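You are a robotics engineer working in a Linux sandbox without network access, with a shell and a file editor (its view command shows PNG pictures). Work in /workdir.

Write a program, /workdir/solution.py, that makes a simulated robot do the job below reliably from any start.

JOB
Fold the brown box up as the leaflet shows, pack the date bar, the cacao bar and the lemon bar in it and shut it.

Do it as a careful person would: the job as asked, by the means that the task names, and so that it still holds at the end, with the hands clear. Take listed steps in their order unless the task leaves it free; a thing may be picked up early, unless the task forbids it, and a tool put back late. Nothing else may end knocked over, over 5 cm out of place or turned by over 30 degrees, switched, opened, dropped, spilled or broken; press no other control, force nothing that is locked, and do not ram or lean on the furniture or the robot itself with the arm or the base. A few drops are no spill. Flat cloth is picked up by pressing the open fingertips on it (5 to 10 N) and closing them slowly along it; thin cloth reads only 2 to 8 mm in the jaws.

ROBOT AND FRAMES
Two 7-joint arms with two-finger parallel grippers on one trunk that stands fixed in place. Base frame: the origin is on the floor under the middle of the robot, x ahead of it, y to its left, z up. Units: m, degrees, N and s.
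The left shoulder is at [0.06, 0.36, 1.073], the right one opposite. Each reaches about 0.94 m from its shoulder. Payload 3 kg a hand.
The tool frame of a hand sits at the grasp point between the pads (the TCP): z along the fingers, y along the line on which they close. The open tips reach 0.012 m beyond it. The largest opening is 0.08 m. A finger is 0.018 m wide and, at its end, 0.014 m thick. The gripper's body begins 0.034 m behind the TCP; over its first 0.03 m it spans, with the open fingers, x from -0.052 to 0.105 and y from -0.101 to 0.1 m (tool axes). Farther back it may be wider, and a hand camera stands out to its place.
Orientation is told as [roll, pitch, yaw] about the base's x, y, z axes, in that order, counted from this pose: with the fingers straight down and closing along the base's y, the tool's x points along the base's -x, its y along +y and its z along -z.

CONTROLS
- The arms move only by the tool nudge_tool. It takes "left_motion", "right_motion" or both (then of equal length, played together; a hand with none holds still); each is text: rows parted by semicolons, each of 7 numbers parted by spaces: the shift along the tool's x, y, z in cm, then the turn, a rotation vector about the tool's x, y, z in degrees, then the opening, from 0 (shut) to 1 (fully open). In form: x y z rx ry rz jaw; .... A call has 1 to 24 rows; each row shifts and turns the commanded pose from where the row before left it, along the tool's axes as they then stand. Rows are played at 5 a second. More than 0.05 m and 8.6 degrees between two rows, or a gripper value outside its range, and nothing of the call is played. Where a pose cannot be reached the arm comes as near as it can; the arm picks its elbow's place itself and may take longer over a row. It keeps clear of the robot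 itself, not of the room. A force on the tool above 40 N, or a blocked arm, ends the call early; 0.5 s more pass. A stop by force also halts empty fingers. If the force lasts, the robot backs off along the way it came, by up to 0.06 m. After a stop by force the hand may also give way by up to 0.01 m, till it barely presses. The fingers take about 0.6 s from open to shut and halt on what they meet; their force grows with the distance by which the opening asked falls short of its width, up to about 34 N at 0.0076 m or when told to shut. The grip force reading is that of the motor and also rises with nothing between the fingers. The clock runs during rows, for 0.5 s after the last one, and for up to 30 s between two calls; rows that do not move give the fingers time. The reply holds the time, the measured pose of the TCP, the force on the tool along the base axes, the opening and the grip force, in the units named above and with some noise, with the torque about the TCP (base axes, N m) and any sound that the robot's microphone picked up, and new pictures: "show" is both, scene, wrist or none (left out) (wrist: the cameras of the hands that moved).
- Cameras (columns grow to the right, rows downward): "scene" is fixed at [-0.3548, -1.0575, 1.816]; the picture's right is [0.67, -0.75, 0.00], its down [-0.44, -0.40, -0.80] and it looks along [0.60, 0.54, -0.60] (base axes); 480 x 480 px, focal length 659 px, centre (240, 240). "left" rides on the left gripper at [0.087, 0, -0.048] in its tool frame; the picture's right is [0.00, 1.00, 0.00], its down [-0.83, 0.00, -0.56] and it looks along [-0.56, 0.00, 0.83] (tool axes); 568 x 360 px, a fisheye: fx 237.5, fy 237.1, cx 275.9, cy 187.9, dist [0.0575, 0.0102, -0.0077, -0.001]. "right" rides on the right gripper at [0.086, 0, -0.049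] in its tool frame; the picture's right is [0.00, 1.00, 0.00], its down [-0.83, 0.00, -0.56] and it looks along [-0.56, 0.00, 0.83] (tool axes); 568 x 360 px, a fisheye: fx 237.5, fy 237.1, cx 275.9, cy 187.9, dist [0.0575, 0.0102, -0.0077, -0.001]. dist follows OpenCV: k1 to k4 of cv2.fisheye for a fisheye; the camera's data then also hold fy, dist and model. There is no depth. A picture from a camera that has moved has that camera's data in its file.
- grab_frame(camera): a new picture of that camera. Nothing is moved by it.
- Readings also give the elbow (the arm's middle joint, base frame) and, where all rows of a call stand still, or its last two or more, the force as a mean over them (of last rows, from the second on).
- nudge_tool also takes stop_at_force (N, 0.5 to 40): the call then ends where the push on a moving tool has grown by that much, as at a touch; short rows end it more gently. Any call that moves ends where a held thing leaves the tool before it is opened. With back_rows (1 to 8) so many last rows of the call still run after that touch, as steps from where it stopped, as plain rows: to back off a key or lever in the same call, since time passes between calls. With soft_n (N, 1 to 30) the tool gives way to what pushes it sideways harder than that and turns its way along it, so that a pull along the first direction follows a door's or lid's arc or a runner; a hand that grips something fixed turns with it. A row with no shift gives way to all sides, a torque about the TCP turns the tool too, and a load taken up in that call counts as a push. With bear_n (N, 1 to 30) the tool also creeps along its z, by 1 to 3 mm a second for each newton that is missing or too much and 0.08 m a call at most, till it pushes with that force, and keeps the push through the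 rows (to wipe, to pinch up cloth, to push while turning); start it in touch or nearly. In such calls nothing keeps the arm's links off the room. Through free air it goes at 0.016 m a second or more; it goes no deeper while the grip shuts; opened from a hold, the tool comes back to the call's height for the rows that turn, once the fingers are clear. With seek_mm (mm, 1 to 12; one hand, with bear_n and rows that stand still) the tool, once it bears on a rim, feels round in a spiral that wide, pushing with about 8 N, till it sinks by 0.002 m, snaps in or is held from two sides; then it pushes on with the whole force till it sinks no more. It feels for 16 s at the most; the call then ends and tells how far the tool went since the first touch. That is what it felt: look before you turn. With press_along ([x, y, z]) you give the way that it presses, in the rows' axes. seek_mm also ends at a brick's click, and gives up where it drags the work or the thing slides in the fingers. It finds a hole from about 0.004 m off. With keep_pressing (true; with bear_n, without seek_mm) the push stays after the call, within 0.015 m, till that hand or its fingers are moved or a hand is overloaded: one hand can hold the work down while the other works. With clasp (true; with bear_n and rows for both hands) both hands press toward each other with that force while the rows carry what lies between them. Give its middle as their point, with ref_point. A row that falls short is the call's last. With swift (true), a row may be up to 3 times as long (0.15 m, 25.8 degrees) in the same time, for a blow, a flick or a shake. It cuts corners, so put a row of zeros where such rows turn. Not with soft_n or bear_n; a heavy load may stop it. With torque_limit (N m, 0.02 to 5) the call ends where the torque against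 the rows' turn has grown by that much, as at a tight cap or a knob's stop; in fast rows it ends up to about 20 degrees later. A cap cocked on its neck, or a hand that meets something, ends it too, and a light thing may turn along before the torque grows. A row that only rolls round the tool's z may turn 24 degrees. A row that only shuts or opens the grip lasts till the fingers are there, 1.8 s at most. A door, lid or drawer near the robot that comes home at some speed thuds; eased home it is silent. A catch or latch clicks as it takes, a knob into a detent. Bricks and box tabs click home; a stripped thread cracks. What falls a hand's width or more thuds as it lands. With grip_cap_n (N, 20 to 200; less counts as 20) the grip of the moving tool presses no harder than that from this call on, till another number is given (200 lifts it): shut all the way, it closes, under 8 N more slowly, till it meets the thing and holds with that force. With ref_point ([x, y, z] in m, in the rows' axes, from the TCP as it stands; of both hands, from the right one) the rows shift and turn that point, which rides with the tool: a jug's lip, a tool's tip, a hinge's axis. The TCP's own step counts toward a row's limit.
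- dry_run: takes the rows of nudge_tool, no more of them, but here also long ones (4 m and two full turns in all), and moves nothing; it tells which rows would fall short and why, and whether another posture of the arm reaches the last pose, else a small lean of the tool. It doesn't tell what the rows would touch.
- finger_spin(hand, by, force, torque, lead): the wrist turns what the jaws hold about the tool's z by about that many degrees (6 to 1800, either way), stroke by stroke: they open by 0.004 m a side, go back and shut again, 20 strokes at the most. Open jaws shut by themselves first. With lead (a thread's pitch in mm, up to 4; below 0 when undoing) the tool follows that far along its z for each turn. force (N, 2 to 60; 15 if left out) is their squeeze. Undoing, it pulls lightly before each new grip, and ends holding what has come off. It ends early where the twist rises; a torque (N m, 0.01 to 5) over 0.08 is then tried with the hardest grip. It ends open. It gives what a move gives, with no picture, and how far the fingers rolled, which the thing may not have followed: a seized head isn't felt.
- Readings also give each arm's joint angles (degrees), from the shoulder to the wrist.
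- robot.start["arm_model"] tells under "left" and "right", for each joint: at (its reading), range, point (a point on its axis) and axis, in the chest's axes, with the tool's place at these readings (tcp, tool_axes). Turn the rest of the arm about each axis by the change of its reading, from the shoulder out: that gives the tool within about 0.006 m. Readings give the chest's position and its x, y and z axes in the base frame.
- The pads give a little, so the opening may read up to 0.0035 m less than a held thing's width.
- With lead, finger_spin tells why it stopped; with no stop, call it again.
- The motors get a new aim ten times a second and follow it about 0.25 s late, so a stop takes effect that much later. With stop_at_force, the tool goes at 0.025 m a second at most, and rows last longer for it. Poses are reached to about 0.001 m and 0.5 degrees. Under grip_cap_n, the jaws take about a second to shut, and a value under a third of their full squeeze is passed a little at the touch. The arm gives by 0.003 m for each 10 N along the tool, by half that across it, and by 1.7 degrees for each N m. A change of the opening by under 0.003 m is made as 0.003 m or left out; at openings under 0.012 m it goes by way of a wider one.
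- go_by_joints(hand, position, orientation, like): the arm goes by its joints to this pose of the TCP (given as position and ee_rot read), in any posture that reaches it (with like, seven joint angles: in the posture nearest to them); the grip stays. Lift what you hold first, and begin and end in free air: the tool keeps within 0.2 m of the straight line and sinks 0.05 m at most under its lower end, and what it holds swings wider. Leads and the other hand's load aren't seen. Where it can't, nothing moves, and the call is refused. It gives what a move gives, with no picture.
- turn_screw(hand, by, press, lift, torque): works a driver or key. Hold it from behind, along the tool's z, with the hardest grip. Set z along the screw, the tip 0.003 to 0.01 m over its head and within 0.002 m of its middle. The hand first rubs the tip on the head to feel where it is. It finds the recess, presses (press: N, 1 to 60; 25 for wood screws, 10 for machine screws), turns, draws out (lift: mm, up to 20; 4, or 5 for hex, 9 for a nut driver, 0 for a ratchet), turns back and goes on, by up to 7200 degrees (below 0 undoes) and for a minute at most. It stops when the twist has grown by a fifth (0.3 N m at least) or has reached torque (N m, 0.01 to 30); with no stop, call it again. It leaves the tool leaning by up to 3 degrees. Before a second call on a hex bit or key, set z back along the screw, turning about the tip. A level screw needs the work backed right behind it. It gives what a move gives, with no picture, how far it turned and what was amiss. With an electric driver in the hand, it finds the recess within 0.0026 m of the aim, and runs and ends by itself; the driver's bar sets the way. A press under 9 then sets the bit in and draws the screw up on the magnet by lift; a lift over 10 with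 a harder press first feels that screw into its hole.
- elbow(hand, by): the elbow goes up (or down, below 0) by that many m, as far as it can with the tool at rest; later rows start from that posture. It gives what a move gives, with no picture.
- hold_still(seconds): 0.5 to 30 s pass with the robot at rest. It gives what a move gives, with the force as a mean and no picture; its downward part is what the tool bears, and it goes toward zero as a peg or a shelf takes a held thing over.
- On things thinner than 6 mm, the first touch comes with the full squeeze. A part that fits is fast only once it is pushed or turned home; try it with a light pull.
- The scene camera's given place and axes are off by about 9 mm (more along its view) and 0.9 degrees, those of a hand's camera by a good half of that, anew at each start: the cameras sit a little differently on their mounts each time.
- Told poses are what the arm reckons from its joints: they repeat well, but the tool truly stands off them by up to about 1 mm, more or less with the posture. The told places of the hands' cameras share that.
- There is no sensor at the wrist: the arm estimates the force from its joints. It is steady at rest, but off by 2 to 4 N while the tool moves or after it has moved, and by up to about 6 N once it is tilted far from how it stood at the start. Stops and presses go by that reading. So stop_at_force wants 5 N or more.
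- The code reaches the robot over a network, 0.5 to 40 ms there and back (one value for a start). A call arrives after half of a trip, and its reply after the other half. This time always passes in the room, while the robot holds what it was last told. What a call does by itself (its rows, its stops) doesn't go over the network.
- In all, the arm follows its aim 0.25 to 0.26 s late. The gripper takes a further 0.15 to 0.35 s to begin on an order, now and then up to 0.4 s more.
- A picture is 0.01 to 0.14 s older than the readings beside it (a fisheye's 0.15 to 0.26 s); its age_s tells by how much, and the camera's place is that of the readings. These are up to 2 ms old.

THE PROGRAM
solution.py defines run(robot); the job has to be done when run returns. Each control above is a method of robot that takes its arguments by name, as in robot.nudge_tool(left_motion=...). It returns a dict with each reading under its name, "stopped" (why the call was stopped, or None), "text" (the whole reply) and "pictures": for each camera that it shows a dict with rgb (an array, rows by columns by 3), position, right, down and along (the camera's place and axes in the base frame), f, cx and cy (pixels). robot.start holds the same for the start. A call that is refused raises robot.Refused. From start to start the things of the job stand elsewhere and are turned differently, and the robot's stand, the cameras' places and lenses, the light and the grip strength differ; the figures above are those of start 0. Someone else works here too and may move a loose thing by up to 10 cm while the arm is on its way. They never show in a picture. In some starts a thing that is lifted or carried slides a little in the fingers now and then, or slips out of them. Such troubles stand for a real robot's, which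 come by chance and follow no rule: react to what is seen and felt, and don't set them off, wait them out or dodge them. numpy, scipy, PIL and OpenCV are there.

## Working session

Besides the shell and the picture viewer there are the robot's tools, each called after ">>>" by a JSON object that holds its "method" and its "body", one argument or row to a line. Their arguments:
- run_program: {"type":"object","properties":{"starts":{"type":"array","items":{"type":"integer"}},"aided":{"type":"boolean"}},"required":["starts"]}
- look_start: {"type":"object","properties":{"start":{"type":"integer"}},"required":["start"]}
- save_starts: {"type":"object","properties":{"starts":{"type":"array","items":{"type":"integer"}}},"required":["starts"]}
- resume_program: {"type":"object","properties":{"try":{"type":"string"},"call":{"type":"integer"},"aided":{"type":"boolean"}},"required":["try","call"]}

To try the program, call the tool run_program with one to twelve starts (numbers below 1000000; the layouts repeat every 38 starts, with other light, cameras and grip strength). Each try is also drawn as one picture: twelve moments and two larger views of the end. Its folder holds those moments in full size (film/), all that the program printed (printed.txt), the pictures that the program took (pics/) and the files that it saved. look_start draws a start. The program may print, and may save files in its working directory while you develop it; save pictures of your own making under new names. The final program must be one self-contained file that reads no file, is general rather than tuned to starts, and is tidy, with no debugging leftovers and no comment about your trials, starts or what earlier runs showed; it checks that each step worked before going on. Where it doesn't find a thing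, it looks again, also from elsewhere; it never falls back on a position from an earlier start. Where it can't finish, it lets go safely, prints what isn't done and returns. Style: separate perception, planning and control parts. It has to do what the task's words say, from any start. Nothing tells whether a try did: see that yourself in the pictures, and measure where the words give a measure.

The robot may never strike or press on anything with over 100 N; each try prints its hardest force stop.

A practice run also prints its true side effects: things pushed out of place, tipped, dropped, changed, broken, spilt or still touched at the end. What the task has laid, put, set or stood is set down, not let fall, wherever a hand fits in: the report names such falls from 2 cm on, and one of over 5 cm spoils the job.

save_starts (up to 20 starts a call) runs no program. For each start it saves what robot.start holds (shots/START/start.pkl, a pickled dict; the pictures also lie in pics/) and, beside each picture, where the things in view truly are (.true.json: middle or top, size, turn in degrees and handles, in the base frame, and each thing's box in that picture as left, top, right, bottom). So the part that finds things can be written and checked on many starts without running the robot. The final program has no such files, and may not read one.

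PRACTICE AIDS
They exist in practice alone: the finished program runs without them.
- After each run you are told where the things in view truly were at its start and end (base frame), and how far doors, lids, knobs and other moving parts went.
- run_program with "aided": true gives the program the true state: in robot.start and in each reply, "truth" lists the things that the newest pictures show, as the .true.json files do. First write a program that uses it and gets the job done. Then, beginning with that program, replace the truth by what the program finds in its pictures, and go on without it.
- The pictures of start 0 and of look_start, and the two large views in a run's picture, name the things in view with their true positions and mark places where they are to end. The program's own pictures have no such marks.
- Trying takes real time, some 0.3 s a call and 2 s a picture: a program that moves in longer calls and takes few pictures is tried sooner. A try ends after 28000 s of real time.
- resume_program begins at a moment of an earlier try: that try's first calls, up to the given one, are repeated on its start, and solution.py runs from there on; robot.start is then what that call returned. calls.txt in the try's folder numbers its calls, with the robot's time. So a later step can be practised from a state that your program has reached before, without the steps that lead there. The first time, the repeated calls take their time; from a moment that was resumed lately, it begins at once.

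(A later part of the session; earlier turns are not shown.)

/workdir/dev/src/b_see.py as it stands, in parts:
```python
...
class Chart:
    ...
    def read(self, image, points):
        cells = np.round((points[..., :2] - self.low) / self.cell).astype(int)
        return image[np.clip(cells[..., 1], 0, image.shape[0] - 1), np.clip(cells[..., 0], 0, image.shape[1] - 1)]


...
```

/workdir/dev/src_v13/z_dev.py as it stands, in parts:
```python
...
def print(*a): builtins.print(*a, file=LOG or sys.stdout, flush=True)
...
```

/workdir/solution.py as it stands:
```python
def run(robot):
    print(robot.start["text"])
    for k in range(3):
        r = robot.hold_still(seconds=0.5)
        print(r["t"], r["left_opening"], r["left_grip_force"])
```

```bash
cd /workdir; for d in runs/02[2-5]_start1 runs/03[3-8]*; do echo "#### $d"; f=$d/log.txt; [ -f $f ] || f=$d/printed.txt; grep -v "^  > \(left\|right\)\|LOOK\|BARS" $f | cut -c1-170 | tail -n 22; done | head -230
```

```text
#### runs/022_start1
w22       t 166.7 | l e(0.3 -0.5 1.3) F(-1.8 0.5 2.4) w23.9 g10 | r e(0.1 0.1 0.0) F(0.2 -1.4 0.9) w29.5 g0
    SEE [0.635, -0.186, 0.741] 166.0 0 iw=62 fw=88 wt=96 lfe=90 rfe=90 ls=90 rs=90 lbe=92 rbe=92
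w15       t 168.6 | l e(0.6 0.5 1.7) F(-0.9 1.1 3.4) w18.2 g19 | r e(0.0 0.0 0.0) F(0.1 -1.3 1.0) w29.5 g0
    SEE [0.635, -0.188, 0.741] 165.0 0 iw=88 fw=90 wt=78 lfe=91 rfe=90 ls=88 rs=88 lbe=92 rbe=92
w12       t 170.6 | l e(1.1 0.2 2.0) F(-0.4 0.6 4.8) w13.5 g9 | r e(0.0 0.0 0.0) F(0.1 -1.3 1.0) w29.5 g0
    SEE [0.634, -0.19, 0.741] 165.0 0 iw=102 fw=90 wt=71 lfe=90 rfe=90 ls=88 rs=88 lbe=92 rbe=92
  > stopped in row 4 (left hand): the held thing left the tool; the commanded pose is now the measured one
Traceback (most recent call last):
  File "solution.py", line 561, in run
    arms.play({"left": [with_jaw(a, w)] * 6}); report(job, "w%d" % w, "left")
    ~~~~~~~~~^^^^^^^^^^^^^^^^^^^^^^^^^^^^^^^^
  File "solution.py", line 283, in play
    debug_reply(self)
    ~~~~~~~~~~~^^^^^^
  File "solution.py", line 536, in debug_reply
    if arms.reply['stopped']: raise Trouble('stopped')
                              ^^^^^^^^^^^^^^^^^^^^^^^^
<run_path>.Trouble: stopped
#### runs/023_start1
    SEE [0.633, -0.192, 0.742] 166.0 0 fw=90 iw=106 wt=74 rfe=90 ls=88 rs=88 lbe=92 rbe=92
w9        t 174.1 | l e(-0.5 -0.6 1.9) F(-0.3 -1.1 2.9) w8.9 g44 | r e(0.0 0.0 -0.1) F(0.1 -1.4 0.8) w29.5 g0
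    SEE [0.632, -0.193, 0.742] 165.0 0 fw=90 iw=106 wt=74 rfe=90 ls=88 rs=88 lbe=92 rbe=92
w13       t 176.1 | l e(-0.9 -0.2 1.9) F(-0.8 0.8 0.4) w12.9 g0 | r e(0.1 0.0 -0.1) F(0.0 -1.3 0.9) w29.5 g0
    SEE [0.632, -0.192, 0.742] 165.0 0 fw=90 iw=104 wt=75 rfe=90 ls=88 rs=88 lbe=92 rbe=92
w30       t 177.8 | l e(-0.9 -0.3 1.9) F(-0.9 0.9 0.6) w30.0 g0 | r e(0.1 0.0 -0.1) F(0.1 -1.3 0.9) w29.5 g0
    SEE [0.632, -0.192, 0.742] 165.0 0 fw=90 iw=104 wt=75 rfe=90 ls=88 rs=88 lbe=92 rbe=92
open      t 179.0 | l e(0.0 -0.5 -0.6) F(-0.6 0.7 -0.5) w30.0 g0 | r e(0.2 -0.1 -0.2) F(-0.6 -1.1 0.3) w29.5 g0
    SEE [0.632, -0.192, 0.742] 165.0 0 wt=75 iw=104 fw=90 rfe=90 ls=88 rs=88 lbe=92 rbe=92
seat      t 181.2 | l e(0.0 -0.7 2.3) F(-1.6 1.2 3.6) w0.0 g34 | r e(0.0 0.0 0.0) F(-1.3 -1.6 0.7) w29.5 g0
    SEE [0.632, -0.192, 0.742] 165.0 0 wt=80 iw=99 fw=89 rfe=90 rs=88 ls=88 rbe=92 lbe=92
  > heard: click, click
seat      t 182.0 | l e(0.3 -1.0 5.0) F(-3.1 2.9 8.2) w0.0 g34 | r e(-0.1 0.0 0.1) F(-1.2 -1.6 0.7) w29.5 g0
    SEE [0.633, -0.192, 0.741] 165.0 0 wt=81 iw=98 fw=89 rfe=90 rs=89 ls=89 rbe=92 lbe=92
seat      t 182.7 | l e(0.2 -1.3 7.9) F(-4.6 3.1 13.0) w0.0 g34 | r e(-0.2 0.1 0.2) F(-1.2 -1.6 0.7) w29.5 g0
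    SEE [0.633, -0.192, 0.741] 165.0 0 wt=81 iw=98 fw=90 rfe=90 rs=89 ls=89 rbe=92 lbe=92
seat      t 183.5 | l e(0.1 -1.8 10.6) F(-5.9 3.5 16.4) w0.0 g34 | r e(-0.3 0.1 0.2) F(-1.2 -1.7 0.7) w29.5 g0
    SEE [0.633, -0.192, 0.741] 165.0 0 wt=82 iw=97 fw=91 rfe=91 rs=89 ls=89 rbe=92 lbe=92
seat      t 184.2 | l e(0.1 -2.0 13.2) F(-6.6 4.2 21.1) w0.0 g34 | r e(-0.4 0.1 0.3) F(-1.3 -1.6 0.7) w29.5 g0
    SEE [0.633, -0.192, 0.741] 165.0 0 wt=85 iw=94 fw=91 rfe=91 rs=89 ls=89 rbe=92 lbe=92
end       t 186.0 | l e(-0.4 -0.4 0.2) F(0.1 1.4 0.3) w0.0 g34 | r e(0.1 -0.1 -0.1) F(-1.6 -1.6 0.8) w29.5 g0
    SEE [0.633, -0.192, 0.742] 165.0 0 wt=86 iw=93 fw=89 rs=89 ls=89 rbe=92 lbe=92
#### runs/024_start1
w11       t 169.6 | l e(0.0 0.0 0.0) F(1.0 0.3 0.4) w10.4 g5 | r e(0.1 0.0 -0.1) F(0.0 0.1 1.4) w29.5 g0
    SEE [0.633, -0.192, 0.742] 165.0 0 fw=90 iw=108 wt=70 rfe=90 ls=88 rs=88 lbe=92 rbe=92
w15       t 171.3 | l e(0.3 -0.1 0.3) F(0.9 0.3 0.6) w14.4 g0 | r e(0.1 0.0 -0.1) F(0.0 0.1 1.5) w29.5 g0
    SEE [0.633, -0.192, 0.742] 165.0 0 fw=90 iw=108 wt=70 rfe=90 ls=88 rs=88 lbe=92 rbe=92
w10       t 173.5 | l e(0.4 -0.1 0.3) F(0.9 0.3 0.5) w10.8 g1 | r e(0.1 0.0 -0.1) F(0.0 0.1 1.6) w29.5 g0
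    SEE [0.633, -0.192, 0.741] 165.0 0 fw=90 iw=107 wt=71 rfe=90 ls=88 rs=88 lbe=92 rbe=92
w15       t 175.4 | l e(0.4 -0.1 0.3) F(0.8 0.3 0.5) w14.8 g0 | r e(0.1 0.0 -0.1) F(-0.1 0.0 1.6) w29.5 g0
    SEE [0.633, -0.192, 0.742] 165.0 0 fw=90 iw=108 wt=70 rfe=90 ls=88 rs=88 lbe=92 rbe=92
w9        t 177.4 | l e(0.4 -0.1 0.4) F(0.8 0.4 0.8) w10.4 g4 | r e(0.1 0.0 -0.1) F(-0.1 0.1 1.5) w29.5 g0
    SEE [0.633, -0.192, 0.742] 165.0 0 fw=90 iw=108 wt=70 rfe=90 ls=88 rs=88 lbe=92 rbe=92
w30       t 179.1 | l e(0.4 0.0 0.3) F(0.8 0.3 0.7) w30.4 g0 | r e(0.1 0.0 -0.1) F(-0.1 0.1 1.5) w29.5 g0
    SEE [0.633, -0.192, 0.742] 165.0 0 fw=90 iw=108 wt=70 rfe=90 ls=88 rs=88 lbe=92 rbe=92
open      t 180.4 | l e(-0.3 -0.2 -0.3) F(0.1 1.2 -0.8) w30.4 g0 | r e(0.1 0.0 -0.1) F(0.5 0.1 1.0) w29.5 g0
    SEE [0.633, -0.192, 0.742] 165.0 0 wt=70 iw=108 fw=90 rfe=90 ls=88 rs=88 lbe=92 rbe=92
seat      t 182.7 | l e(1.1 -1.1 7.9) F(-3.2 3.3 12.1) w0.0 g30 | r e(-0.2 0.1 0.2) F(0.7 -1.8 0.9) w29.5 g0
    SEE [0.634, -0.192, 0.741] 165.0 0 wt=70 iw=108 fw=90 rfe=90 rs=88 ls=88 rbe=92 lbe=92
seat      t 183.4 | l e(1.4 -1.4 14.7) F(-4.5 5.3 23.7) w0.0 g30 | r e(-0.4 0.1 0.3) F(0.7 -1.9 0.9) w29.5 g0
    SEE [0.634, -0.193, 0.741] 165.0 0 wt=70 iw=108 fw=90 rfe=90 rs=88 ls=88 rbe=92 lbe=92
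seat      t 184.2 | l e(1.4 -1.5 18.6) F(-7.4 7.9 30.7) w0.0 g30 | r e(-0.7 0.1 0.5) F(0.7 -1.8 0.9) w29.5 g0
    SEE [0.634, -0.193, 0.741] 165.0 0 wt=70 iw=107 fw=90 rfe=90 rs=88 ls=88 rbe=92 lbe=92
end       t 186.3 | l e(0.3 0.3 0.2) F(-1.5 0.7 -0.4) w0.0 g31 | r e(-0.1 0.2 0.0) F(-0.6 -1.5 1.2) w29.5 g0
    SEE [0.633, -0.192, 0.742] 165.0 0 wt=70 iw=108 fw=90 rs=88 ls=88 rbe=92 lbe=92
#### runs/025_start1
    SEE [0.63, -0.192, 0.741] 165.0 0 iw=50 fw=89 wt=97 ls=90 rs=90 lbe=92 rbe=93
shut      t 167.9 | l e(0.1 0.1 0.4) F(0.2 0.4 -0.8) w9.1 g22 | r e(0.0 0.0 0.0) F(-1.3 -0.5 0.9) w29.5 g0
    SEE [0.633, -0.192, 0.743] 166.0 0 fw=90 iw=108 wt=72 rfe=90 ls=88 rs=88 lbe=92 rbe=92
shut      t 169.0 | l e(0.2 0.1 0.2) F(-0.2 1.3 -0.4) w9.1 g22 | r e(0.1 0.0 -0.1) F(-1.3 -0.5 0.8) w29.5 g0
    SEE [0.633, -0.192, 0.743] 166.0 0 fw=90 iw=108 wt=72 rfe=90 ls=88 rs=88 lbe=92 rbe=92
seat      t 170.0 | l e(0.3 -0.2 1.8) F(-0.9 1.3 2.6) w9.1 g21 | r e(0.0 0.0 0.0) F(-1.2 -0.5 0.8) w29.5 g0
    SEE [0.633, -0.193, 0.742] 166.0 0 fw=90 iw=108 wt=72 rfe=90 ls=88 rs=88 lbe=92 rbe=92
seat      t 170.9 | l e(0.7 -0.6 4.7) F(-0.6 2.7 8.1) w9.1 g22 | r e(-0.1 0.0 0.1) F(-1.4 -0.6 0.8) w29.5 g0
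    SEE [0.634, -0.193, 0.742] 166.0 0 fw=90 iw=108 wt=72 rfe=90 ls=88 rs=88 lbe=92 rbe=92
seat      t 171.9 | l e(0.9 -0.5 7.7) F(-2.4 3.4 12.1) w9.1 g22 | r e(-0.2 0.1 0.2) F(-1.4 -0.5 0.8) w29.5 g0
    SEE [0.634, -0.193, 0.742] 166.0 0 fw=90 iw=108 wt=72 rfe=90 ls=88 rs=88 lbe=92 rbe=92
seat      t 172.8 | l e(1.2 -0.8 10.6) F(-4.4 5.3 18.5) w9.1 g22 | r e(-0.4 0.1 0.3) F(-1.3 -0.6 0.8) w29.5 g0
    SEE [0.634, -0.193, 0.742] 166.0 0 fw=90 iw=107 wt=73 rfe=90 ls=88 rs=88 lbe=92 rbe=92
seat      t 173.8 | l e(1.5 -1.2 13.3) F(-4.6 6.6 23.1) w9.1 g21 | r e(-0.5 0.2 0.4) F(-1.4 -0.6 0.9) w29.5 g0
    SEE [0.634, -0.194, 0.742] 166.0 0 fw=90 iw=105 wt=75 rfe=90 ls=88 rs=88 lbe=92 rbe=92
opened    t 175.8 | l e(0.2 -0.1 0.3) F(-0.4 0.6 -0.6) w30.2 g0 | r e(0.1 0.0 -0.1) F(-1.6 -0.9 1.3) w29.5 g0
    SEE [0.633, -0.191, 0.742] 166.0 0 iw=103 fw=90 wt=76 rfe=90 ls=88 rs=88 lbe=92 rbe=92
open      t 176.9 | l e(0.2 0.2 -0.5) F(-0.4 -0.2 -0.2) w30.2 g0 | r e(0.2 0.0 -0.1) F(-2.1 -0.2 1.2) w29.5 g0
    SEE [0.633, -0.191, 0.742] 166.0 0 wt=76 iw=103 fw=90 rfe=90 ls=88 rs=88 lbe=92 rbe=92
#### runs/033_start2
cacao (699.0, 87.0, 9.0 deg) 1
33 30.7/22>30.7/21 33.3/1>33.3/1 31.0/22>31.0/22 | from 38: 33.3/1>33.3/1 31.0/21>31.0/21
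32.5 32.3/6>32.3/5 33.0/2>33.0/2 32.3/5>32.3/5 | from 38: 33.0/2>33.0/2 32.3/6>32.3/5
32 30.4/23!>30.4/24 31.7/6>31.7/6 32.3/2>32.3/2 | from 38: 32.3/2>32.3/3 30.4/24>30.4/24
31.5 32.3/3>32.3/3 32.3/3>32.3/3 32.3/3>32.3/3 | from 38: 32.3/3>32.3/3 32.3/3>32.3/3
31 36.0/4!>29.7/24 31.7/3>31.7/3 31.7/3>31.7/3 | from 38: 31.7/2>31.7/3 31.7/3>31.7/4
30.5 29.7/26!>29.7/25 29.7/26!>29.4/25 30.7/3!>31.4/4 | from 38: 29.4/25!>29.4/25 29.4/24!>29.4/25
30 31.0/5>31.0/5 31.0/6>31.0/6 31.0/7>31.0/6 | from 38: 31.0/6>31.0/7 31.0/6>31.0/6
29.5 30.7/9>30.7/8 31.0/6>31.0/6 30.7/6>30.7/6 | from 38: 31.0/6>30.7/6 30.7/8>30.7/8
29 30.4/9>30.4/10 30.7/8>30.7/8 30.4/9>30.4/10 | from 38: 30.4/10>30.4/11 30.4/9>30.4/9
28 30.4/12>30.4/12 30.4/12>30.4/12 30.4/13>30.4/12 | from 38: 30.4/14>30.4/13 30.0/14>30.0/14
27 30.0/17>30.0/18 30.0/18>30.0/18 30.0/17>30.0/17 | from 38: 30.0/16>30.0/16 30.0/15>30.0/15
date (604.0, 109.0, 53.0 deg) 1
30 31.4/7>31.4/7 31.4/8>31.4/8 31.7/7>31.7/7 | from 38: 31.4/7>31.4/7 31.4/8>31.4/8
29.5 31.0/10>31.0/10 31.4/10>31.4/9 31.4/9>31.4/9 | from 38: 31.0/11>31.0/10 31.0/10>31.0/10
29 31.0/12>31.0/12 30.7/11>30.7/12 30.7/12>30.7/11 | from 38: 30.7/12>30.7/11 30.4/9>30.4/9
30.5 31.0/3!>30.0/0 30.4/1>30.4/1 30.4/0>30.4/0 | from 38: 30.4/0>30.4/0 30.4/0>30.4/0
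31 31.4/0>31.4/0 31.4/0>31.4/0 31.4/0>31.4/0 | from 38: 31.4/0>31.4/0 31.4/0>31.4/0
28.5 29.0/5>29.0/5 29.0/6>29.0/5 26.1/21!>25.7/20 | from 38: 28.7/0>28.7/0 28.7/0>28.7/0
31.5 31.7/0>31.7/0 31.7/0>31.7/0 31.7/0>31.7/0 | from 38: 31.7/0>31.7/0 31.7/0>31.7/0
32 31.7/0>31.7/0 31.7/0>31.7/0 31.7/0>31.7/0 | from 38: 31.7/0>31.7/0 31.7/0>31.7/0
shut 22.7
#### runs/033_start3
lemon (609.0, 6.0, 179.0 deg) 1
33 33.4/3>33.5/2 32.5/5>32.5/5 33.4/2>33.4/2 | from 38: 32.5/6>32.5/6 33.5/2>33.5/3
32.5 31.0/24!>31.1/23 33.0/3>33.0/2 31.1/24>31.1/24 | from 38: 33.0/3>33.0/2 32.5/6>32.5/6
32 31.0/24!>31.0/24 31.0/24!>31.0/24 31.0/25!>31.0/25 | from 38: 31.1/24!>31.0/24 31.0/24!>31.0/24
31.5 32.8/5>32.8/4 32.4/6>32.4/6 32.8/4>32.8/4 | from 38: 32.8/4>32.8/4 31.0/26!>31.0/26
31 32.6/4>32.6/4 32.5/6>32.5/5 32.3/7>32.3/7 | from 38: 32.4/6>32.4/7 32.4/7>32.4/7
30.5 32.2/8>32.2/8 32.2/8>32.2/8 32.2/8>32.2/8 | from 38: 32.2/8>32.2/7 32.2/8>32.2/7
30 32.2/10>32.2/9 32.0/9>32.0/10 32.2/9>32.2/9 | from 38: 31.9/11>31.9/11 32.0/10>32.0/10
29.5 31.8/12>31.8/12 31.9/12>31.9/12 31.8/12>31.8/12 | from 38: 31.9/12>31.9/11 31.8/12>31.8/11
29 31.6/14>31.6/14 31.7/13>31.7/13 31.7/13>31.7/13 | from 38: 31.7/13>31.7/13 31.7/12>31.7/14
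28 31.4/16>31.4/16 31.4/18>31.4/18 31.4/18>31.4/17 | from 38: 31.4/18>31.4/18 31.4/17>31.4/18
27 31.4/17>31.4/17 31.4/17>31.4/17 31.4/17>31.4/18 | from 38: 31.4/17>31.4/18 31.4/18>31.4/17
date (596.0, 132.0, 150.0 deg) 2
  > stopped in row 3 (left hand): the force on the tool changed by as much as was asked; the commanded pose now lies on the row's line, as far along as the tool got
#### runs/033_start80
cacao (739.0, 27.0, -111.0 deg) 2
33 33.0/0>33.0/0 33.0/0>33.0/0 33.0/0>33.0/0 | from 38: 33.0/0>33.0/0 33.0/0>33.0/0
32.5 31.9/0>31.9/0 31.9/0>31.9/0 31.9/0>31.9/0 | from 38: 31.9/0>31.9/0 31.9/0>31.9/0
32 31.9/0>31.9/0 31.9/0>31.9/0 31.9/0>31.9/0 | from 38: 31.9/0>31.9/0 31.9/0>31.9/0
31.5 31.9/0>31.9/0 31.9/0>31.9/0 31.9/0>31.9/0 | from 38: 31.9/0>31.9/0 31.9/0>31.9/0
31 31.1/0>31.1/0 31.1/0>31.1/0 31.1/0>31.1/0 | from 38: 31.1/0>31.1/0 31.1/0>31.1/0
30.5 30.0/0>30.0/0 30.0/0>30.0/0 30.0/0>30.0/0 | from 38: 30.0/0>30.0/0 30.0/0>30.0/0
30 30.0/0>30.0/0 30.0/0>30.0/0 30.0/0>30.0/0 | from 38: 30.0/0>30.0/0 30.0/0>30.0/0
29.5 30.0/0>30.0/0 30.0/0>30.0/0 30.0/0>30.0/0 | from 38: 30.0/0>30.0/0 30.0/0>30.0/0
29 29.1/0>29.1/0 29.1/0>29.1/0 29.1/0>29.1/0 | from 38: 29.1/0>29.1/0 29.1/0>29.1/0
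28 28.0/0>28.0/0 28.0/0>28.0/0 28.0/0>28.0/0 | from 38: 28.0/0>28.0/0 28.0/0>28.0/0
27 26.9/0>26.9/0 26.9/0>26.9/0 26.9/0>26.9/0 | from 38: 26.9/0>26.9/0 26.9/0>26.9/0
date (587.0, 91.0, 111.0 deg) 2
30 31.4/7>31.4/8 30.2/3!>30.8/5 30.8/5>30.8/5 | from 38: 30.8/5>30.8/4 30.5/8>30.5/8
29.5 30.8/6>30.8/6 30.0/4!>30.2/5 30.2/5>30.2/5 | from 38: 30.2/5>30.2/4 30.2/4>30.2/4
29 29.4/0!>29.4/0 29.4/0>29.4/0 29.4/0>29.4/0 | from 38: 29.4/0>29.4/0 29.4/0>29.4/0
30.5 30.2/0>30.2/0 30.2/0>30.2/0 30.2/0>30.2/0 | from 38: 30.2/0>30.2/0 30.2/0>30.2/0
31 31.4/0>31.4/0 31.4/0>31.4/0 31.4/0>31.4/0 | from 38: 31.4/0>31.4/0 31.4/0>31.4/0
28.5 28.3/0>28.3/0 28.3/0>28.3/0 28.3/0>28.3/0 | from 38: 28.3/0>28.3/0 28.3/0>28.3/0
31.5 31.4/0>31.4/0 31.4/0>31.4/0 31.4/0>31.4/0 | from 38: 31.4/0>31.4/0 31.4/0>31.4/0
32 32.2/0>32.2/0 32.2/0>32.2/0 32.2/0>32.2/0 | from 38: 32.2/0>32.2/0 32.2/0>32.2/0
shut 33.6
#### runs/034_start12
date (612.0, 65.0, -126.0 deg) 1 26
28.7/14>28.7/14 29.0/12>29.0/12
#### runs/034_start2
date (604.0, 109.0, 53.0 deg) 1 27.5
29.4/12>29.4/11 29.4/12>29.4/12 29.7/11>29.7/12 29.4/12>29.4/12 29.4/12>29.4/12 29.4/12>29.4/12 29.4/12>29.4/12 29.4/12>29.4/11 29.4/12>29.4/12 29.7/11>29.7/11 29.4/12>29
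cacao (699.0, 87.0, 9.0 deg) 1 27.5
32 no readings ['stopped', 'text', 'every row is in reach', 'truth', 'pictures']
32 no readings ['stopped', 'text', 'every row is in reach', 'truth', 'pictures']
31.5 no readings ['stopped', 'text', 'every row is in reach', 'truth', 'pictures']
31.5 no readings ['stopped', 'text', 'every row is in reach', 'truth', 'pictures']
31 no readings ['stopped', 'text', 'every row is in reach', 'truth', 'pictures']
31 no readings ['stopped', 'text', 'every row is in reach', 'truth', 'pictures']
30.5 no readings ['stopped', 'text', 'every row is in reach', 'truth', 'pictures']
30.5 no readings ['stopped', 'text', 'every row is in reach', 'truth', 'pictures']
29.5 no readings ['stopped', 'text', 'every row is in reach', 'truth', 'pictures']
28 no readings ['stopped', 'text', 'every row is in reach', 'truth', 'pictures']
#### runs/034_start7
date (577.0, 57.0, 29.0 deg) 1 24.5
30.6/16>30.6/16 30.0/13>30.0/12
#### runs/034_start80
date (586.0, 91.0, 111.0 deg) 2 27.5
28.8/10>28.8/10 26.9/0!>26.9/0 26.9/0>26.9/0 26.9/0>26.9/0 26.9/0>26.9/0 26.9/0>26.9/0 26.9/0>26.9/0 26.9/0>26.9/0 26.9/0>26.9/0 26.9/0>26.9/0 26.9/0>26.9/0 26.9/0>26.9/0
#### runs/034_start9
date (617.0, 122.0, 123.0 deg) 2 23
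26.7/14>26.8/14 26.8/13>26.8/13
#### runs/035_start80
(739.0, 27.0, -111.0 deg) (739.0, 27.0, -111.0 deg)
29.5 no readings ['stopped', 'text', 'taken', 'truth', 'pictures']['1.40', '31.4/13']
29.5 no readings ['stopped', 'text', 'taken', 'truth', 'pictures']['1.20', '31.1/18']
31.5 no readings ['stopped', 'text', 'taken', 'truth', 'pictures']['1.40', '29.7/34']
31.5 no readings ['stopped', 'text', 'taken', 'truth', 'pictures']['1.20', '31.4/0']
31 no readings ['stopped', 'text', 'taken', 'truth', 'pictures']['1.20', '31.1/0']
31 no readings ['stopped', 'text', 'taken', 'truth', 'pictures']['1.20', '31.4/0']
cap 29.5 no readings ['stopped', 'text', 'taken', 'truth', 'pictures']['1.20', '64.1/0']
cap 31 no readings ['stopped', 'text', 'taken', 'truth', 'pictures']['1.20', '60.2/0']
cap 31 no readings ['stopped', 'text', 'taken', 'truth', 'pictures']['1.20', '60.2/0']
#### runs/036_start2
date (604.0, 109.0, 53.0 deg) (604.0, 109.0, 53.0 deg)
29.5 31.4/10>31.4/9(2.3) 31.4/9>31.4/10(2.3) 31.4/9>31.4/9(2.5) 31.0/10>31.0/10(2.4) 31.0/10>31.0/10(2.1) 31.0/10>31.0/11(2.1)
29 30.7/10>30.7/9(2.7) 30.7/10>30.7/10(2.5) 30.7/10>30.7/10(2.3) 30.7/11>30.7/11(2.1) 30.7/11>30.7/11(2.1) 30.7/11>30.7/11(1.9)
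28.5 30.4/12>30.4/13(2.5) 30.4/11>30.4/11(2.3) 30.4/10>30.4/10(2.3) 30.0/10>30.0/11(1.9) 30.4/9>30.4/10(2.1) 30.4/9>30.4/9(2.1)
28 30.0/10>30.0/10(2.3) 30.0/10>30.0/9(2.1) 30.0/12>30.0/11(2.5) 30.0/9>30.0/10(2.1) 30.0/10>30.0/10(2.1) 30.0/9>30.0/9(2.4)
cacao (699.0, 87.0, 9.0 deg) (699.0, 87.0, 9.0 deg)
33 32.3/5>32.3/5(2.1) 33.0/2>33.0/2(2.1) 32.7/3>32.7/3(2.0) 32.7/3>32.7/3(1.7) 34.7/0>34.7/0(1.9) 33.7/0>33.7/0(1.7)
32.5 30.4/23>30.4/23(2.0) 32.0/5>32.0/5(2.3) 33.0/2>33.0/3(2.1) 33.0/3>33.0/3(1.9) 34.0/0>34.0/0(1.9) 33.0/3>33.0/3(1.7)
32 30.4/24!>30.4/23(1.7) 32.3/3>32.7/3(1.9) 31.7/5!>31.7/5(1.4) 32.7/2>32.7/2(1.9) 31.7/6!>31.7/5(1.4) 33.7/0>33.7/0(1.7)
31.5 30.4/24>30.4/24(2.2) 30.0/24!>30.0/24(1.4) 31.4/6>31.4/6(2.1) 30.0/25!>30.0/24(1.4) 31.4/5>31.4/6(1.7) 31.4/5!>31.4/6(1.4)
31 31.7/4>31.7/3(2.3) 32.0/3>32.0/3(2.5) 30.0/25!>30.0/25(1.8) 30.0/25!>30.0/25(1.3) 30.0/25!>30.0/24(1.8) 30.0/25!>30.0/24(1.2)
30.5 31.4/6>31.4/6(2.5) 31.4/6>31.4/6(2.1) 31.0/2!>31.4/4(2.4) 31.0/2!>29.4/26(1.6) 29.4/25!>29.4/25(1.5) 29.4/25!>29.4/25(1.5)
30 31.0/4>31.0/4(2.1) 30.7/6>30.7/6(2.6) 31.0/6>31.0/6(2.3) 31.0/6>31.0/6(2.1) 31.0/7>31.0/6(1.9) 31.0/6>31.0/6(1.7)
29.5 31.0/6>31.0/6(2.3) 30.7/7>30.7/6(2.6) 31.0/6>31.0/6(2.3) 31.0/6>31.0/7(2.1) 31.0/7>31.0/7(2.3) 31.0/7>31.0/7(2.4)
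29 30.4/9>30.4/9(2.3) 30.7/8>30.7/8(2.1) 30.4/10>30.4/10(2.3) 30.4/9>30.4/9(2.1) 30.7/8>30.7/8(1.9) 30.4/9>30.4/9(2.1)
28 30.0/14>30.0/14(2.3) 30.4/13>30.4/12(2.5) 30.0/14>30.0/14(2.2) 30.0/13>30.0/14(2.3) 30.4/12>30.4/12(2.3) 30.4/12>30.4/12(1.9)
26 30.0/17>30.0/17(2.3) 30.0/18>30.0/17(3.0) 30.0/17>30.0/17(2.5) 30.0/17>30.0/16(2.1) 30.0/17>30.0/17(2.3) 30.0/18>30.0/18(2.3)
#### runs/036_start80
date (586.0, 91.0, 111.0 deg) (586.0, 91.0, 111.0 deg)
29.5 25.5/25!>29.7/0(2.4) 29.7/0>29.7/0(2.5) 29.7/0>29.7/0(2.6) 29.7/0>29.7/0(2.3) 29.7/0>29.7/0(2.1) 29.7/0>29.7/0(1.9)
29 28.6/0>28.6/0(2.5) 28.8/0>28.8/0(2.5) 28.8/0>28.8/0(2.5) 30.2/0>30.2/0(2.1) 29.1/0>29.1/0(2.2) 29.1/0>29.1/0(2.1)
28.5 27.4/0>27.4/0(2.5) 29.4/0>29.4/0(2.7) 28.6/0>28.6/0(2.7) 30.0/0>30.0/0(2.1) 30.0/0>30.0/0(2.1) 28.8/0>28.8/0(2.1)
28 26.9/0>26.9/0(2.5) 26.9/0>26.9/0(2.5) 28.0/0>28.0/0(2.5) 26.9/0>26.9/0(2.1) 26.9/0>26.9/0(2.3) 29.7/0>29.7/0(2.1)
cacao (739.0, 27.0, -111.0 deg) (739.0, 27.0, -111.0 deg)
33 33.3/2>33.3/1(2.3) 33.0/0>33.0/0(2.3) 33.0/0>33.0/0(2.5) 33.3/0>33.3/0(1.9) 33.3/0>33.3/0(1.9) 33.3/0>33.3/0(1.9)
32.5 32.5/0>32.5/0(2.3) 33.6/0>33.6/0(2.3) 32.5/0>32.5/0(2.5) 33.6/0>33.6/0(1.9) 33.6/0>33.6/0(2.1) 32.8/0>32.8/0(1.9)
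32 31.9/0>31.9/0(2.3) 31.6/0>31.6/0(2.3) 31.9/0>31.9/0(2.3) 31.4/1>31.4/1(2.1) 33.3/0>33.3/0(1.9) 33.3/0>33.3/0(2.1)
31.5 31.4/0>31.4/1(2.3) 31.1/2>31.1/2(2.3) 30.8/2>30.8/2(2.3) 31.1/1>31.1/1(2.1) 33.3/0>33.3/0(2.1) 33.3/0>33.3/0(2.1)
31 31.4/1>31.4/1(2.3) 30.2/7>30.2/7(2.5) 30.8/3>30.8/3(2.7) 31.1/1>31.1/1(2.1) 30.8/2>30.8/3(1.9) 31.1/2>31.1/2(1.9)
30.5 30.8/2>30.8/3(2.3) 30.0/8>30.0/8(2.5) 30.8/3>30.8/3(2.5) 30.0/7>30.0/8(1.9) 30.8/3>30.8/4(2.0) 30.5/4!>30.5/3(2.1)
30 30.5/4>30.5/4(2.5) 30.5/4>30.5/4(2.5) 30.2/0>30.2/0(2.8) 30.2/0>30.2/0(2.3) 30.0/0>30.0/0(2.0) 30.2/0>30.2/0(1.9)
29.5 29.4/1>29.4/1(2.7) 29.4/1>29.4/0(2.5) 29.4/1>29.4/1(2.5) 29.4/0>29.4/0(2.3) 29.7/0>29.7/0(2.3) 29.7/0>29.7/0(2.0)
29 29.1/2>29.1/2(2.5) 30.0/0>30.0/0(2.7) 29.1/0>29.1/1(6.3) 28.6/3>28.6/3(2.6) 29.1/2>29.1/2(2.1) 28.0/7>28.0/7(2.3)
28 28.6/3>28.6/3(2.6) 28.6/4>28.6/4(3.1) 28.3/5>28.3/5(2.5) 28.6/4>28.6/4(2.1) 29.7/0>29.7/0(2.3) 28.6/4>28.6/4(2.3)
26 27.7/12>27.7/12(2.7) 27.4/14>27.4/14(2.7) 27.7/12>27.7/12(2.5) 27.7/12>27.7/13(2.1) 27.7/12>27.7/12(2.3) 27.7/12>27.7/12(2.3)
#### runs/037_start2
air 30 0.8 two calls 50.2/0 30.0/0 30.0/0 30.0/0 | one call 50.2/0 30.0/0 | moving 50.2/0 29.0/0
air 30 1.3 two calls 50.2/0 30.0/0 30.0/0 30.0/0 | one call 50.2/0 30.0/0 | moving 50.2/0 29.0/0
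air 30 1.7 two calls 50.2/0 30.0/0 30.0/0 30.0/0 | one call 50.2/0 30.0/0 | moving 50.2/0 28.1/0
air 30 2.5 two calls 50.2/0 30.0/0 27.1/0 27.1/0 | one call 50.2/0 27.1/0 | moving 50.2/0 28.1/0
air 30.4 0.8 two calls 50.2/0 30.0/0 30.0/0 30.0/0 | one call 50.2/0 30.0/0 | moving 50.2/0 30.0/0
air 30.4 1.3 two calls 50.2/0 30.0/0 30.0/0 30.0/0 | one call 50.2/0 30.0/0 | moving 50.2/0 29.0/0
```

```bash
cd /workdir; for d in runs/037* runs/038*; do echo "#### $d"; f=$d/log.txt; [ -f $f ] || f=$d/printed.txt; cat $f | cut -c1-220 | tail -n 30; done; tail -n 32 runs/038_start80/solution.py; python3 - <<'E'
import glob,re
rows=[]
for f in sorted(glob.glob('runs/0*/log.txt')):
    t=open(f).read()
    P=re.findall(r'^picked .*?w([\d.]+) g(\d+)',t,re.M); J=re.findall(r'JAW ([\d.]+) ([\d.]+)',t)
    if J and len(J)==len(P):
        for k,(p,j) in enumerate(zip(P,J)):
            if int(p[1])>0: rows.append((float(p[0])-float(j[1]),f[5:-8],k,p,j))
rows.sort()
print(len(rows))
for r in rows[:24]: print('%.2f'%r[0],*r[1:])
E
```

```text
#### runs/037_start2
air 30 0.8 two calls 50.2/0 30.0/0 30.0/0 30.0/0 | one call 50.2/0 30.0/0 | moving 50.2/0 29.0/0
air 30 1.3 two calls 50.2/0 30.0/0 30.0/0 30.0/0 | one call 50.2/0 30.0/0 | moving 50.2/0 29.0/0
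air 30 1.7 two calls 50.2/0 30.0/0 30.0/0 30.0/0 | one call 50.2/0 30.0/0 | moving 50.2/0 28.1/0
air 30 2.5 two calls 50.2/0 30.0/0 27.1/0 27.1/0 | one call 50.2/0 27.1/0 | moving 50.2/0 28.1/0
air 30.4 0.8 two calls 50.2/0 30.0/0 30.0/0 30.0/0 | one call 50.2/0 30.0/0 | moving 50.2/0 30.0/0
air 30.4 1.3 two calls 50.2/0 30.0/0 30.0/0 30.0/0 | one call 50.2/0 30.0/0 | moving 50.2/0 29.0/0
air 30.4 1.7 two calls 50.2/0 30.0/0 30.0/0 30.0/0 | one call 50.2/0 30.0/0 | moving 50.2/0 29.0/0
air 30.4 2.5 two calls 50.2/0 30.0/0 27.1/0 27.1/0 | one call 50.2/0 27.1/0 | moving 50.2/0 28.1/0
grid ['28.1/0', '28.1/0', '28.1/0', '29.0/0', '29.0/0', '29.0/0', '30.0/0', '30.0/0', '30.0/0', '30.0/0', '30.0/0', '31.0/0', '31.0/0', '31.0/0', '32.0/0', '32.0/0', '32.0/0']
cacao (699.0, 87.0, 9.0 deg) (699.0, 87.0, 9.0 deg)
30.5 31.4/12>31.4/13 31.4/12>31.4/12 31.4/12>31.4/13 31.4/12>31.4/12
31 31.7/10>31.7/10 31.7/10>31.7/10 31.4/12>31.4/12 31.4/12>31.4/12
31.5 31.7/9>31.7/10 31.7/9>31.7/9 32.0/8>32.0/9 31.7/10>31.7/9
32 32.0/8>32.0/8 32.0/7>32.0/6 31.7/8>31.7/8 32.0/6>32.0/6
#### runs/038_start80
date (587.0, 91.0, 111.0 deg) (587.0, 91.0, 111.0 deg)
49.8[28.8]29.7/10 34.7[28.7]29.4/12
49.6[29.6]30.0/7 35.0[29.0]29.7/10
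   air 49.8[28.8]28.6/0 34.7[28.7]28.6/0 49.8[28.8]28.6/0
49.8[28.8]29.4/9 35.6[29.6]24.1/19!
50.1[29.1]29.1/0 35.0[29.0]29.1/0
   air 50.1[29.1]29.1/0 35.0[29.0]29.1/0 50.1[29.1]28.0/0
50.1[29.1]29.1/0 35.0[29.0]29.1/0
50.1[29.1]29.1/0 35.0[29.0]29.1/0
   air 50.1[29.1]29.1/0 35.0[29.0]29.1/0 50.1[29.1]28.0/0
50.1[29.1]29.1/0 35.0[29.0]29.1/0
50.1[29.1]29.1/0 35.0[29.0]29.1/0
   air 50.1[29.1]29.1/0 35.0[29.0]29.1/0 50.1[29.1]28.0/0
cacao (739.0, 27.0, -111.0 deg) (739.0, 27.0, -111.0 deg)
50.1[29.1]29.1/0 35.0[29.0]29.1/0
50.1[29.1]29.1/0 35.0[29.0]29.1/0
   air 50.1[29.1]29.1/0 35.0[29.0]29.1/0 50.1[29.1]28.0/0
50.1[29.1]29.1/0 35.0[29.0]29.1/0
50.1[29.1]29.1/0 35.0[29.0]29.1/0
   air 50.1[29.1]29.1/0 35.0[29.0]29.1/0 50.1[29.1]28.0/0
50.1[29.1]29.1/0 35.0[29.0]29.1/0
50.1[29.1]29.1/0 35.0[29.0]29.1/0
   air 50.1[29.1]29.1/0 35.0[29.0]29.1/0 50.1[29.1]28.0/0
50.1[29.1]29.1/0 35.0[29.0]29.1/0
50.1[29.1]29.1/0 35.0[29.0]29.1/0
   air 50.1[29.1]29.1/0 35.0[29.0]29.1/0 50.1[29.1]28.0/0
            print('==', k, what, 't', job.arms.reply['t'])
            try: step()
            except Trouble as e: flush(); print('TROUBLE', e); builtins.print('TROUBLE', k, e); job.let_go(); return
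            flush()

def run(robot):
    global LOG, JOINTS
    LOG = open('log.txt', 'w'); JOINTS = open('joints.txt', 'w')
    job = Job(robot); arms = job.arms; take(robot.start['truth'])
    arms.play({'right': [np.r_[480, -400, 300, 0, 0, 0, 80]]})
    last = [0]
    def wg(r): last[0] = r['left_opening'] * 1000; return '%.1f/%.0f' % (last[0], r['left_grip_force']) + ('!' if r['stopped'] else '')
    def go(*cmds, dx=0.0):
        r = robot.nudge_tool(left_motion=';'.join('%g 0 0 0 0 0 %.5f' % (dx * (-1) ** i, c / 80) for i, c in enumerate(cmds)))
        return wg(r)
    def grip(frm, target, off=0.3):
        a = go(frm, frm); aim = last[0] - round(last[0] - target); b = go(*[aim - off] * 4)
        return '%s[%.1f]%s' % (a[:4], aim, b)
    for name in ['date', 'cacao']:
        take(robot.grab_frame(camera='scene')['truth']); bar = true_place(name + ' bar')
        if name == 'date':
            p = np.array([626., 94, 30, -165, 0, -12, 0]); job.travel('left', raised(p, 40), 195); arms.play({'left': [p] * 2}, 3); arms.play({'left': [p + [-30, -15, 0, 0, 0, 0, 0]]}, 8)
            job.travel('left', raised(arms.aim['left'], 100), 195); take(robot.grab_frame(camera='left')['truth']); take(robot.grab_frame(camera='scene')['truth']); bar = true_place(name + ' bar')
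        grasp = [g for g in (waypoint('left', ROOM, (*bar.xy, 5), f, jaw=50) for f in wrap(bar.yaw + 90, 110, 180) + np.array([0, 180])) if within_reach(g, 0)]
        grasp = grasp[0]
        job.travel('left', raised(grasp, 124), 195); take(robot.grab_frame(camera='scene')['truth']); take(robot.grab_frame(camera='left')['truth']); now = true_place(name + ' bar'); grasp[:2] = now.xy; print(name, bar, now)
        job.travel('left', raised(grasp, 24), 0); arms.lower('left', grasp, 3)
        for k in range(8):
            print(grip(50, 29.2), grip(35, 29.2))
            if k % 2: go(50, 50); arms.play({'left': [raised(grasp, 30)]}); print('   air', grip(50, 29.2), grip(35, 29.2), grip(50, 29.2, 0.45)); arms.play({'left': [raised(grasp, 30)] * 2 + [grasp]}, 10)
        go(50, 50)
        arms.play({'left': [grasp] * 4 + [raised(grasp, 80)]}, grip_cap_n=200)
137
0.82 039_start80 0 ('30.2', '9') ('29.7', '29.375')
1.05 039_start48 0 ('29.8', '11') ('29.2', '28.75')
1.30 052_start129 1 ('30.8', '13') ('29.9', '29.5')
1.40 040_start58 0 ('30.9', '11') ('30.0', '29.5')
1.50 052_start139 0 ('31.0', '9') ('29.8', '29.5')
1.52 040_start89 0 ('30.4', '11') ('29.3', '28.875')
1.57 054_start160 0 ('30.7', '11') ('29.5', '29.125')
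1.60 040_start52 0 ('31.1', '10') ('29.7', '29.5')
1.65 039_start48 1 ('30.4', '14') ('29.2', '28.75')
1.80 040_start57 1 ('31.3', '12') ('29.9', '29.5')
1.80 046_start133 0 ('31.3', '8') ('29.9', '29.5')
1.82 040_start57 0 ('30.7', '14') ('29.3', '28.875')
1.82 046_start130 0 ('31.2', '10') ('29.8', '29.375')
1.90 039_start80 2 ('31.4', '18') ('30.0', '29.5')
1.93 052_start138 0 ('31.3', '9') ('29.9', '29.375')
1.95 039_start45 0 ('31.2', '10') ('29.8', '29.25')
1.95 040_start60 0 ('30.7', '14') ('29.0', '28.75')
1.95 046_start131 0 ('31.2', '9') ('29.7', '29.25')
1.95 052_start127 0 ('31.2', '9') ('29.6', '29.25')
2.00 040_start89 1 ('31.5', '16') ('29.9', '29.5')
2.00 046_start123 0 ('31.5', '6') ('30.0', '29.5')
2.02 040_start60 1 ('31.4', '14') ('29.7', '29.375')
2.05 046_start124 1 ('31.3', '14') ('29.6', '29.25')
2.07 040_start92 0 ('30.7', '11') ('29.2', '28.625')
```

```bash
cd /workdir; tail -n 32 runs/037_start2/solution.py | cut -c1-260; echo; tail -n 16 runs/036_start2/solution.py | cut -c1-260;  echo; tail -n 16 runs/033_start2/solution.py | cut -c1-260; grep -n -B3 -A6 "^picked" runs/039_start80/log.txt | cut -c1-200 | head -24
```

```text
            if local(robot): robot.stage(k, what, pack())
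            else: pickle.dump(pack(), open('state_%d.pkl' % k, 'wb'))
            if k > LAST: break
            print('==', k, what, 't', job.arms.reply['t'])
            try: step()
            except Trouble as e: flush(); print('TROUBLE', e); builtins.print('TROUBLE', k, e); job.let_go(); return
            flush()

def run(robot):
    global LOG, JOINTS
    LOG = open('log.txt', 'w'); JOINTS = open('joints.txt', 'w')
    job = Job(robot); arms = job.arms; take(robot.start['truth'])
    arms.play({'right': [np.r_[480, -400, 300, 0, 0, 0, 80]]})
    def wg(r): return '%.1f/%.0f' % (r['left_opening'] * 1000, r['left_grip_force']) + ('!' if r['stopped'] else '')
    def go(*cmds, dx=0.0):
        r = robot.nudge_tool(left_motion=';'.join('%g 0 0 0 0 0 %.5f' % (dx * (-1) ** i, c / 80) for i, c in enumerate(cmds)))
        return wg(r)
    for first in (30, 30.4):
      for d in (0.8, 1.3, 1.7, 2.5):
        print('air', first, d, 'two calls', go(50, 50), go(first), go(first - d, first - d), go(first - d - 0.01), '| one call', go(50, 50), go(first, *[first - d] * 3), '| moving', go(50, 50), go(first, *[first - d] * 5, dx=0.1))
    print('grid', [go(50) and go(c) for c in np.arange(28, 32.1, 0.25)])
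    go(80, 80)
    for name in ['lemon', 'cacao'][1:]:
        take(robot.grab_frame(camera='scene')['truth']); bar = true_place(name + ' bar')
        grasp = [g for g in (waypoint('left', ROOM, (*bar.xy, 5), f, jaw=50) for f in wrap(bar.yaw + 90, 110, 180) + np.array([0, 180])) if within_reach(g, 0)]
        grasp = grasp[0]
        job.travel('left', raised(grasp, 124), 195); take(robot.grab_frame(camera='scene')['truth']); take(robot.grab_frame(camera='left')['truth']); now = true_place(name + ' bar'); grasp[:2] = now.xy; print(name, bar, now)
        job.travel('left', raised(grasp, 24), 0); arms.lower('left', grasp, 3)
        for first in (30.5, 31, 31.5, 32):
            print(first, ' '.join(go(50, 50) and go(first, *[first - 1.3] * 5, dx=0.1) + '>' + go(*[first - 1.3] * 4, dx=0.1) for _ in range(4)))
        go(50, 50)
        arms.play({'left': [grasp] * 4 + [raised(grasp, 80)]}, grip_cap_n=200)

        a = wg(r) + ('!' if r['stopped'] else ''); dt = r['t'] - arms.reply['t']
        r = robot.hold_still(seconds=hold); arms.reply = r; arms.aim['left'] = with_jaw(arms.aim['left'], cmd)
        return a + '>' + wg(r) + '(%.1f)' % dt
    key = int(round(true_place('date bar').xy[0]))
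    for name in ['date', 'cacao']:
        take(robot.grab_frame(camera='scene')['truth']); bar = true_place(name + ' bar')
        if key == 615 and name == 'date':
            p = np.array([626., 94, 30, -165, 0, -12, 0]); job.travel('left', raised(p, 40), 195); arms.play({'left': [p] * 2}, 3); arms.play({'left': [p + [-30, -15, 0, 0, 0, 0, 0]]}, 8)
            job.travel('left', raised(arms.aim['left'], 100), 195); take(robot.grab_frame(camera='left')['truth']); take(robot.grab_frame(camera='scene')['truth']); bar = true_place(name + ' bar')
        grasp = [g for g in (waypoint('left', ROOM, (*bar.xy, 5), f, jaw=50) for f in wrap(bar.yaw + 90, 110, 180) + np.array([0, 180])) if within_reach(g, 0)]
        grasp = grasp[0]
        job.travel('left', raised(grasp, 124), 195); take(robot.grab_frame(camera='scene')['truth']); take(robot.grab_frame(camera='left')['truth']); now = true_place(name + ' bar'); grasp[:2] = now.xy; print(name, bar, now)
        job.travel('left', raised(grasp, 24), 0); arms.lower('left', grasp, 3)
        for cmd in ((29.5, 29, 28.5, 28) if name == 'date' else (33, 32.5, 32, 31.5, 31, 30.5, 30, 29.5, 29, 28, 26)):
            print(cmd, ' '.join(trial(grasp, cmd, frm) for frm in (50, 49.5, 49, 42, 41.5, 41)))
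        arms.play({'left': [grasp] * 4 + [raised(grasp, 80)]}, grip_cap_n=200)

    names = sorted(('cacao', 'lemon'), key=lambda n: true_place(n + ' bar').xy[0])[:1] + ['date']
    for name in names:
        bar = true_place(name + ' bar')
        if name == 'date' and abs(bar.xy[0] - 615) < 2 and abs(bar.xy[1] - 105) < 2:
            p = np.array([626., 94, 30, -165, 0, -12, 0]); job.travel('left', raised(p, 40), 195); arms.play({'left': [p] * 2}, 3); arms.play({'left': [p + [-30, -15, 0, 0, 0, 0, 0]]}, 8)
            job.travel('left', raised(arms.aim['left'], 100), 195); take(robot.grab_frame(camera='left')['truth']); take(robot.grab_frame(camera='scene')['truth']); bar = true_place(name + ' bar')
        grasp = [g for g in (waypoint('left', ROOM, (*bar.xy, 5), f, jaw=50) for f in wrap(bar.yaw + 90, 110, 180) + np.array([0, 180])) if within_reach(g, 0)]
        print(name, bar, len(grasp))
        if not grasp: continue
        grasp = grasp[0]
        job.travel('left', raised(grasp, 24), 195); arms.lower('left', grasp, 3)
        cmds = (33, 32.5, 32, 31.5, 31, 30.5, 30, 29.5, 29, 28, 27) if name != 'date' else (30, 29.5, 29, 30.5, 31, 28.5, 31.5, 32)
        for cmd in cmds:
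            print(cmd, ' '.join(trial(grasp, cmd) for _ in range(3)), '| from 38:', ' '.join(trial(grasp, cmd, 38) for _ in range(2)))
        arms.play({'left': [grasp] * 4 + [raised(grasp, 80)]})
    arms.play({'left': [with_jaw(arms.aim['left'], 0)] * 6}); print('shut', arms.reply['left_grip_force'])
119-      . PULL date [ 623.   95.   30. -165.   -0.  -12.    0.] (585.0, 90.0, 111.5 deg) ; d 1.68 0.28 (632.5, 27.0, 94.5 deg) ; d 1.69 0.27 (632.0, 26.5, 94.5 deg) ; d 1.67 0.26 (632.0, 26.0, 95.5 
120-    BARS d(636.5, 26.0, 94.5 deg)e(3.5 -1.0 -0) c(738.0, 26.0, 68.5 deg)e(-1.0 -1.0 -0) l(844.5, 36.5, 151.5 deg)e(-1.5 -3.5 2)
121-      . d 1.5 0.26 (636.5, 26.0, 94.5 deg) ; d 1.46 0.26 (634.5, 25.5, 94.5 deg)
122:picked    t 601.8 | l e(-1.1 -0.7 0.1) F(0.2 -0.2 2.2) w30.2 g9 | r e(0.1 1.0 -0.4) F(1.8 0.2 1.4) w55.7 g0
123-over      t 608.8 | l e(-1.3 0.8 -0.3) F(-0.1 -0.5 1.4) w30.2 g9 | r e(0.1 1.0 -0.3) F(0.6 0.5 1.5) w55.7 g0
124-placed    t 614.0 | l e(-1.7 -0.2 0.1) F(-0.4 0.8 -0.1) w40.3 g0 | r e(0.1 1.0 -0.5) F(0.6 0.8 1.3) w55.7 g0
125-shoved    t 621.9 | l e(0.2 -0.5 -0.3) F(1.8 0.8 0.3) w0.0 g31 | r e(0.1 1.0 -0.4) F(0.3 1.0 1.6) w55.7 g0
126-    LOOK t 630 (604.0, -149.3, 163.1 deg) err(1.0 -0.3 0.1)
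127-      . JAW 29.7 29.375 ; areas [0.] ; share 0.94
128-    BARS d(554.5, -134.0, 160.0 deg)e(-0.5 -2.0 0) c(738.0, 26.0, 68.5 deg)e(-1.0 -1.0 -0) l(844.5, 36.5, 151.5 deg)e(-1.5 -3.5 2)
129-      . d 1.46 0.34 (554.5, -133.5, 161.5 deg) ; d 1.47 0.35 (555.0, -132.5, 160.0 deg) ; d 1.48 0.35 (554.5, -134.0, 160.0 deg) ; d 1.46 0.34 (554.5, -133.0, 160.0 deg)
130-    BARS d(554.5, -134.0, 160.0 deg)e(-0.5 -2.0 0) c(738.5, 25.5, 68.5 deg)e(-0.5 -1.5 -0) l(844.5, 36.5, 151.5 deg)e(-1.5 -3.5 2)
131-      . c 1.3 0.24 (738.0, 26.0, 68.5 deg) ; c 1.3 0.24 (738.5, 25.5, 68.5 deg)
132:picked    t 659.6 | l e(-0.6 -0.4 -0.7) F(-0.5 -0.9 2.9) w30.8 g19 | r e(0.1 -0.4 -0.5) F(1.1 -0.8 1.1) w55.7 g0
133-over      t 666.9 | l e(-0.9 0.2 -0.4) F(-0.6 1.4 -0.6) w30.8 g20 | r e(0.0 -0.7 -0.6) F(0.6 -1.2 0.8) w55.7 g0
134-placed    t 671.9 | l e(-0.8 0.8 -1.3) F(0.8 -0.5 0.3) w39.8 g0 | r e(0.0 -0.3 -0.6) F(0.6 -1.2 0.7) w55.7 g0
135-shoved    t 679.8 | l e(-0.4 0.5 0.1) F(-1.7 0.5 2.1) w0.0 g34 | r e(-0.1 -0.3 -0.5) F(0.0 -1.9 0.6) w55.7 g0
136-    LOOK t 688 (604.3, -149.3, 163.0 deg) err(1.3 -0.3 0.0)
137-      . JAW 29.1 28.625 ; areas [0.] ; share 0.90
138-    BARS d(554.5, -134.0, 160.0 deg)e(-0.5 -1.0 0) c(655.0, -164.5, 163.0 deg)e(1.0 0.5 0) l(844.5, 36.5, 151.5 deg)e(-1.5 -3.5 2)
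--
141-pulled    t 704.8 | l e(1.4 -0.6 1.8) F(4.3 1.9 4.7) w0.0 g34 | r e(-1.1 -0.6 -0.4) F(2.7 1.0 1.1) w55.7 g0
142-    BARS d(554.5, -134.0, 160.0 deg)e(-0.5 -1.0 0) c(655.0, -164.5, 163.0 deg)e(1.0 0.5 0) l(758.0, 21.5, 147.0 deg)e(-4.0 -2.5 -1)
143-      . PULL lemon [ 843.   49.   31. -165.    9.  -27.    0.] (754.5, 21.5, 151.5 deg) ; l 1.45 0.22 (758.0, 21.5, 147.0 deg) ; l 1.45 0.22 (758.0, 21.5, 147.0 deg)
```

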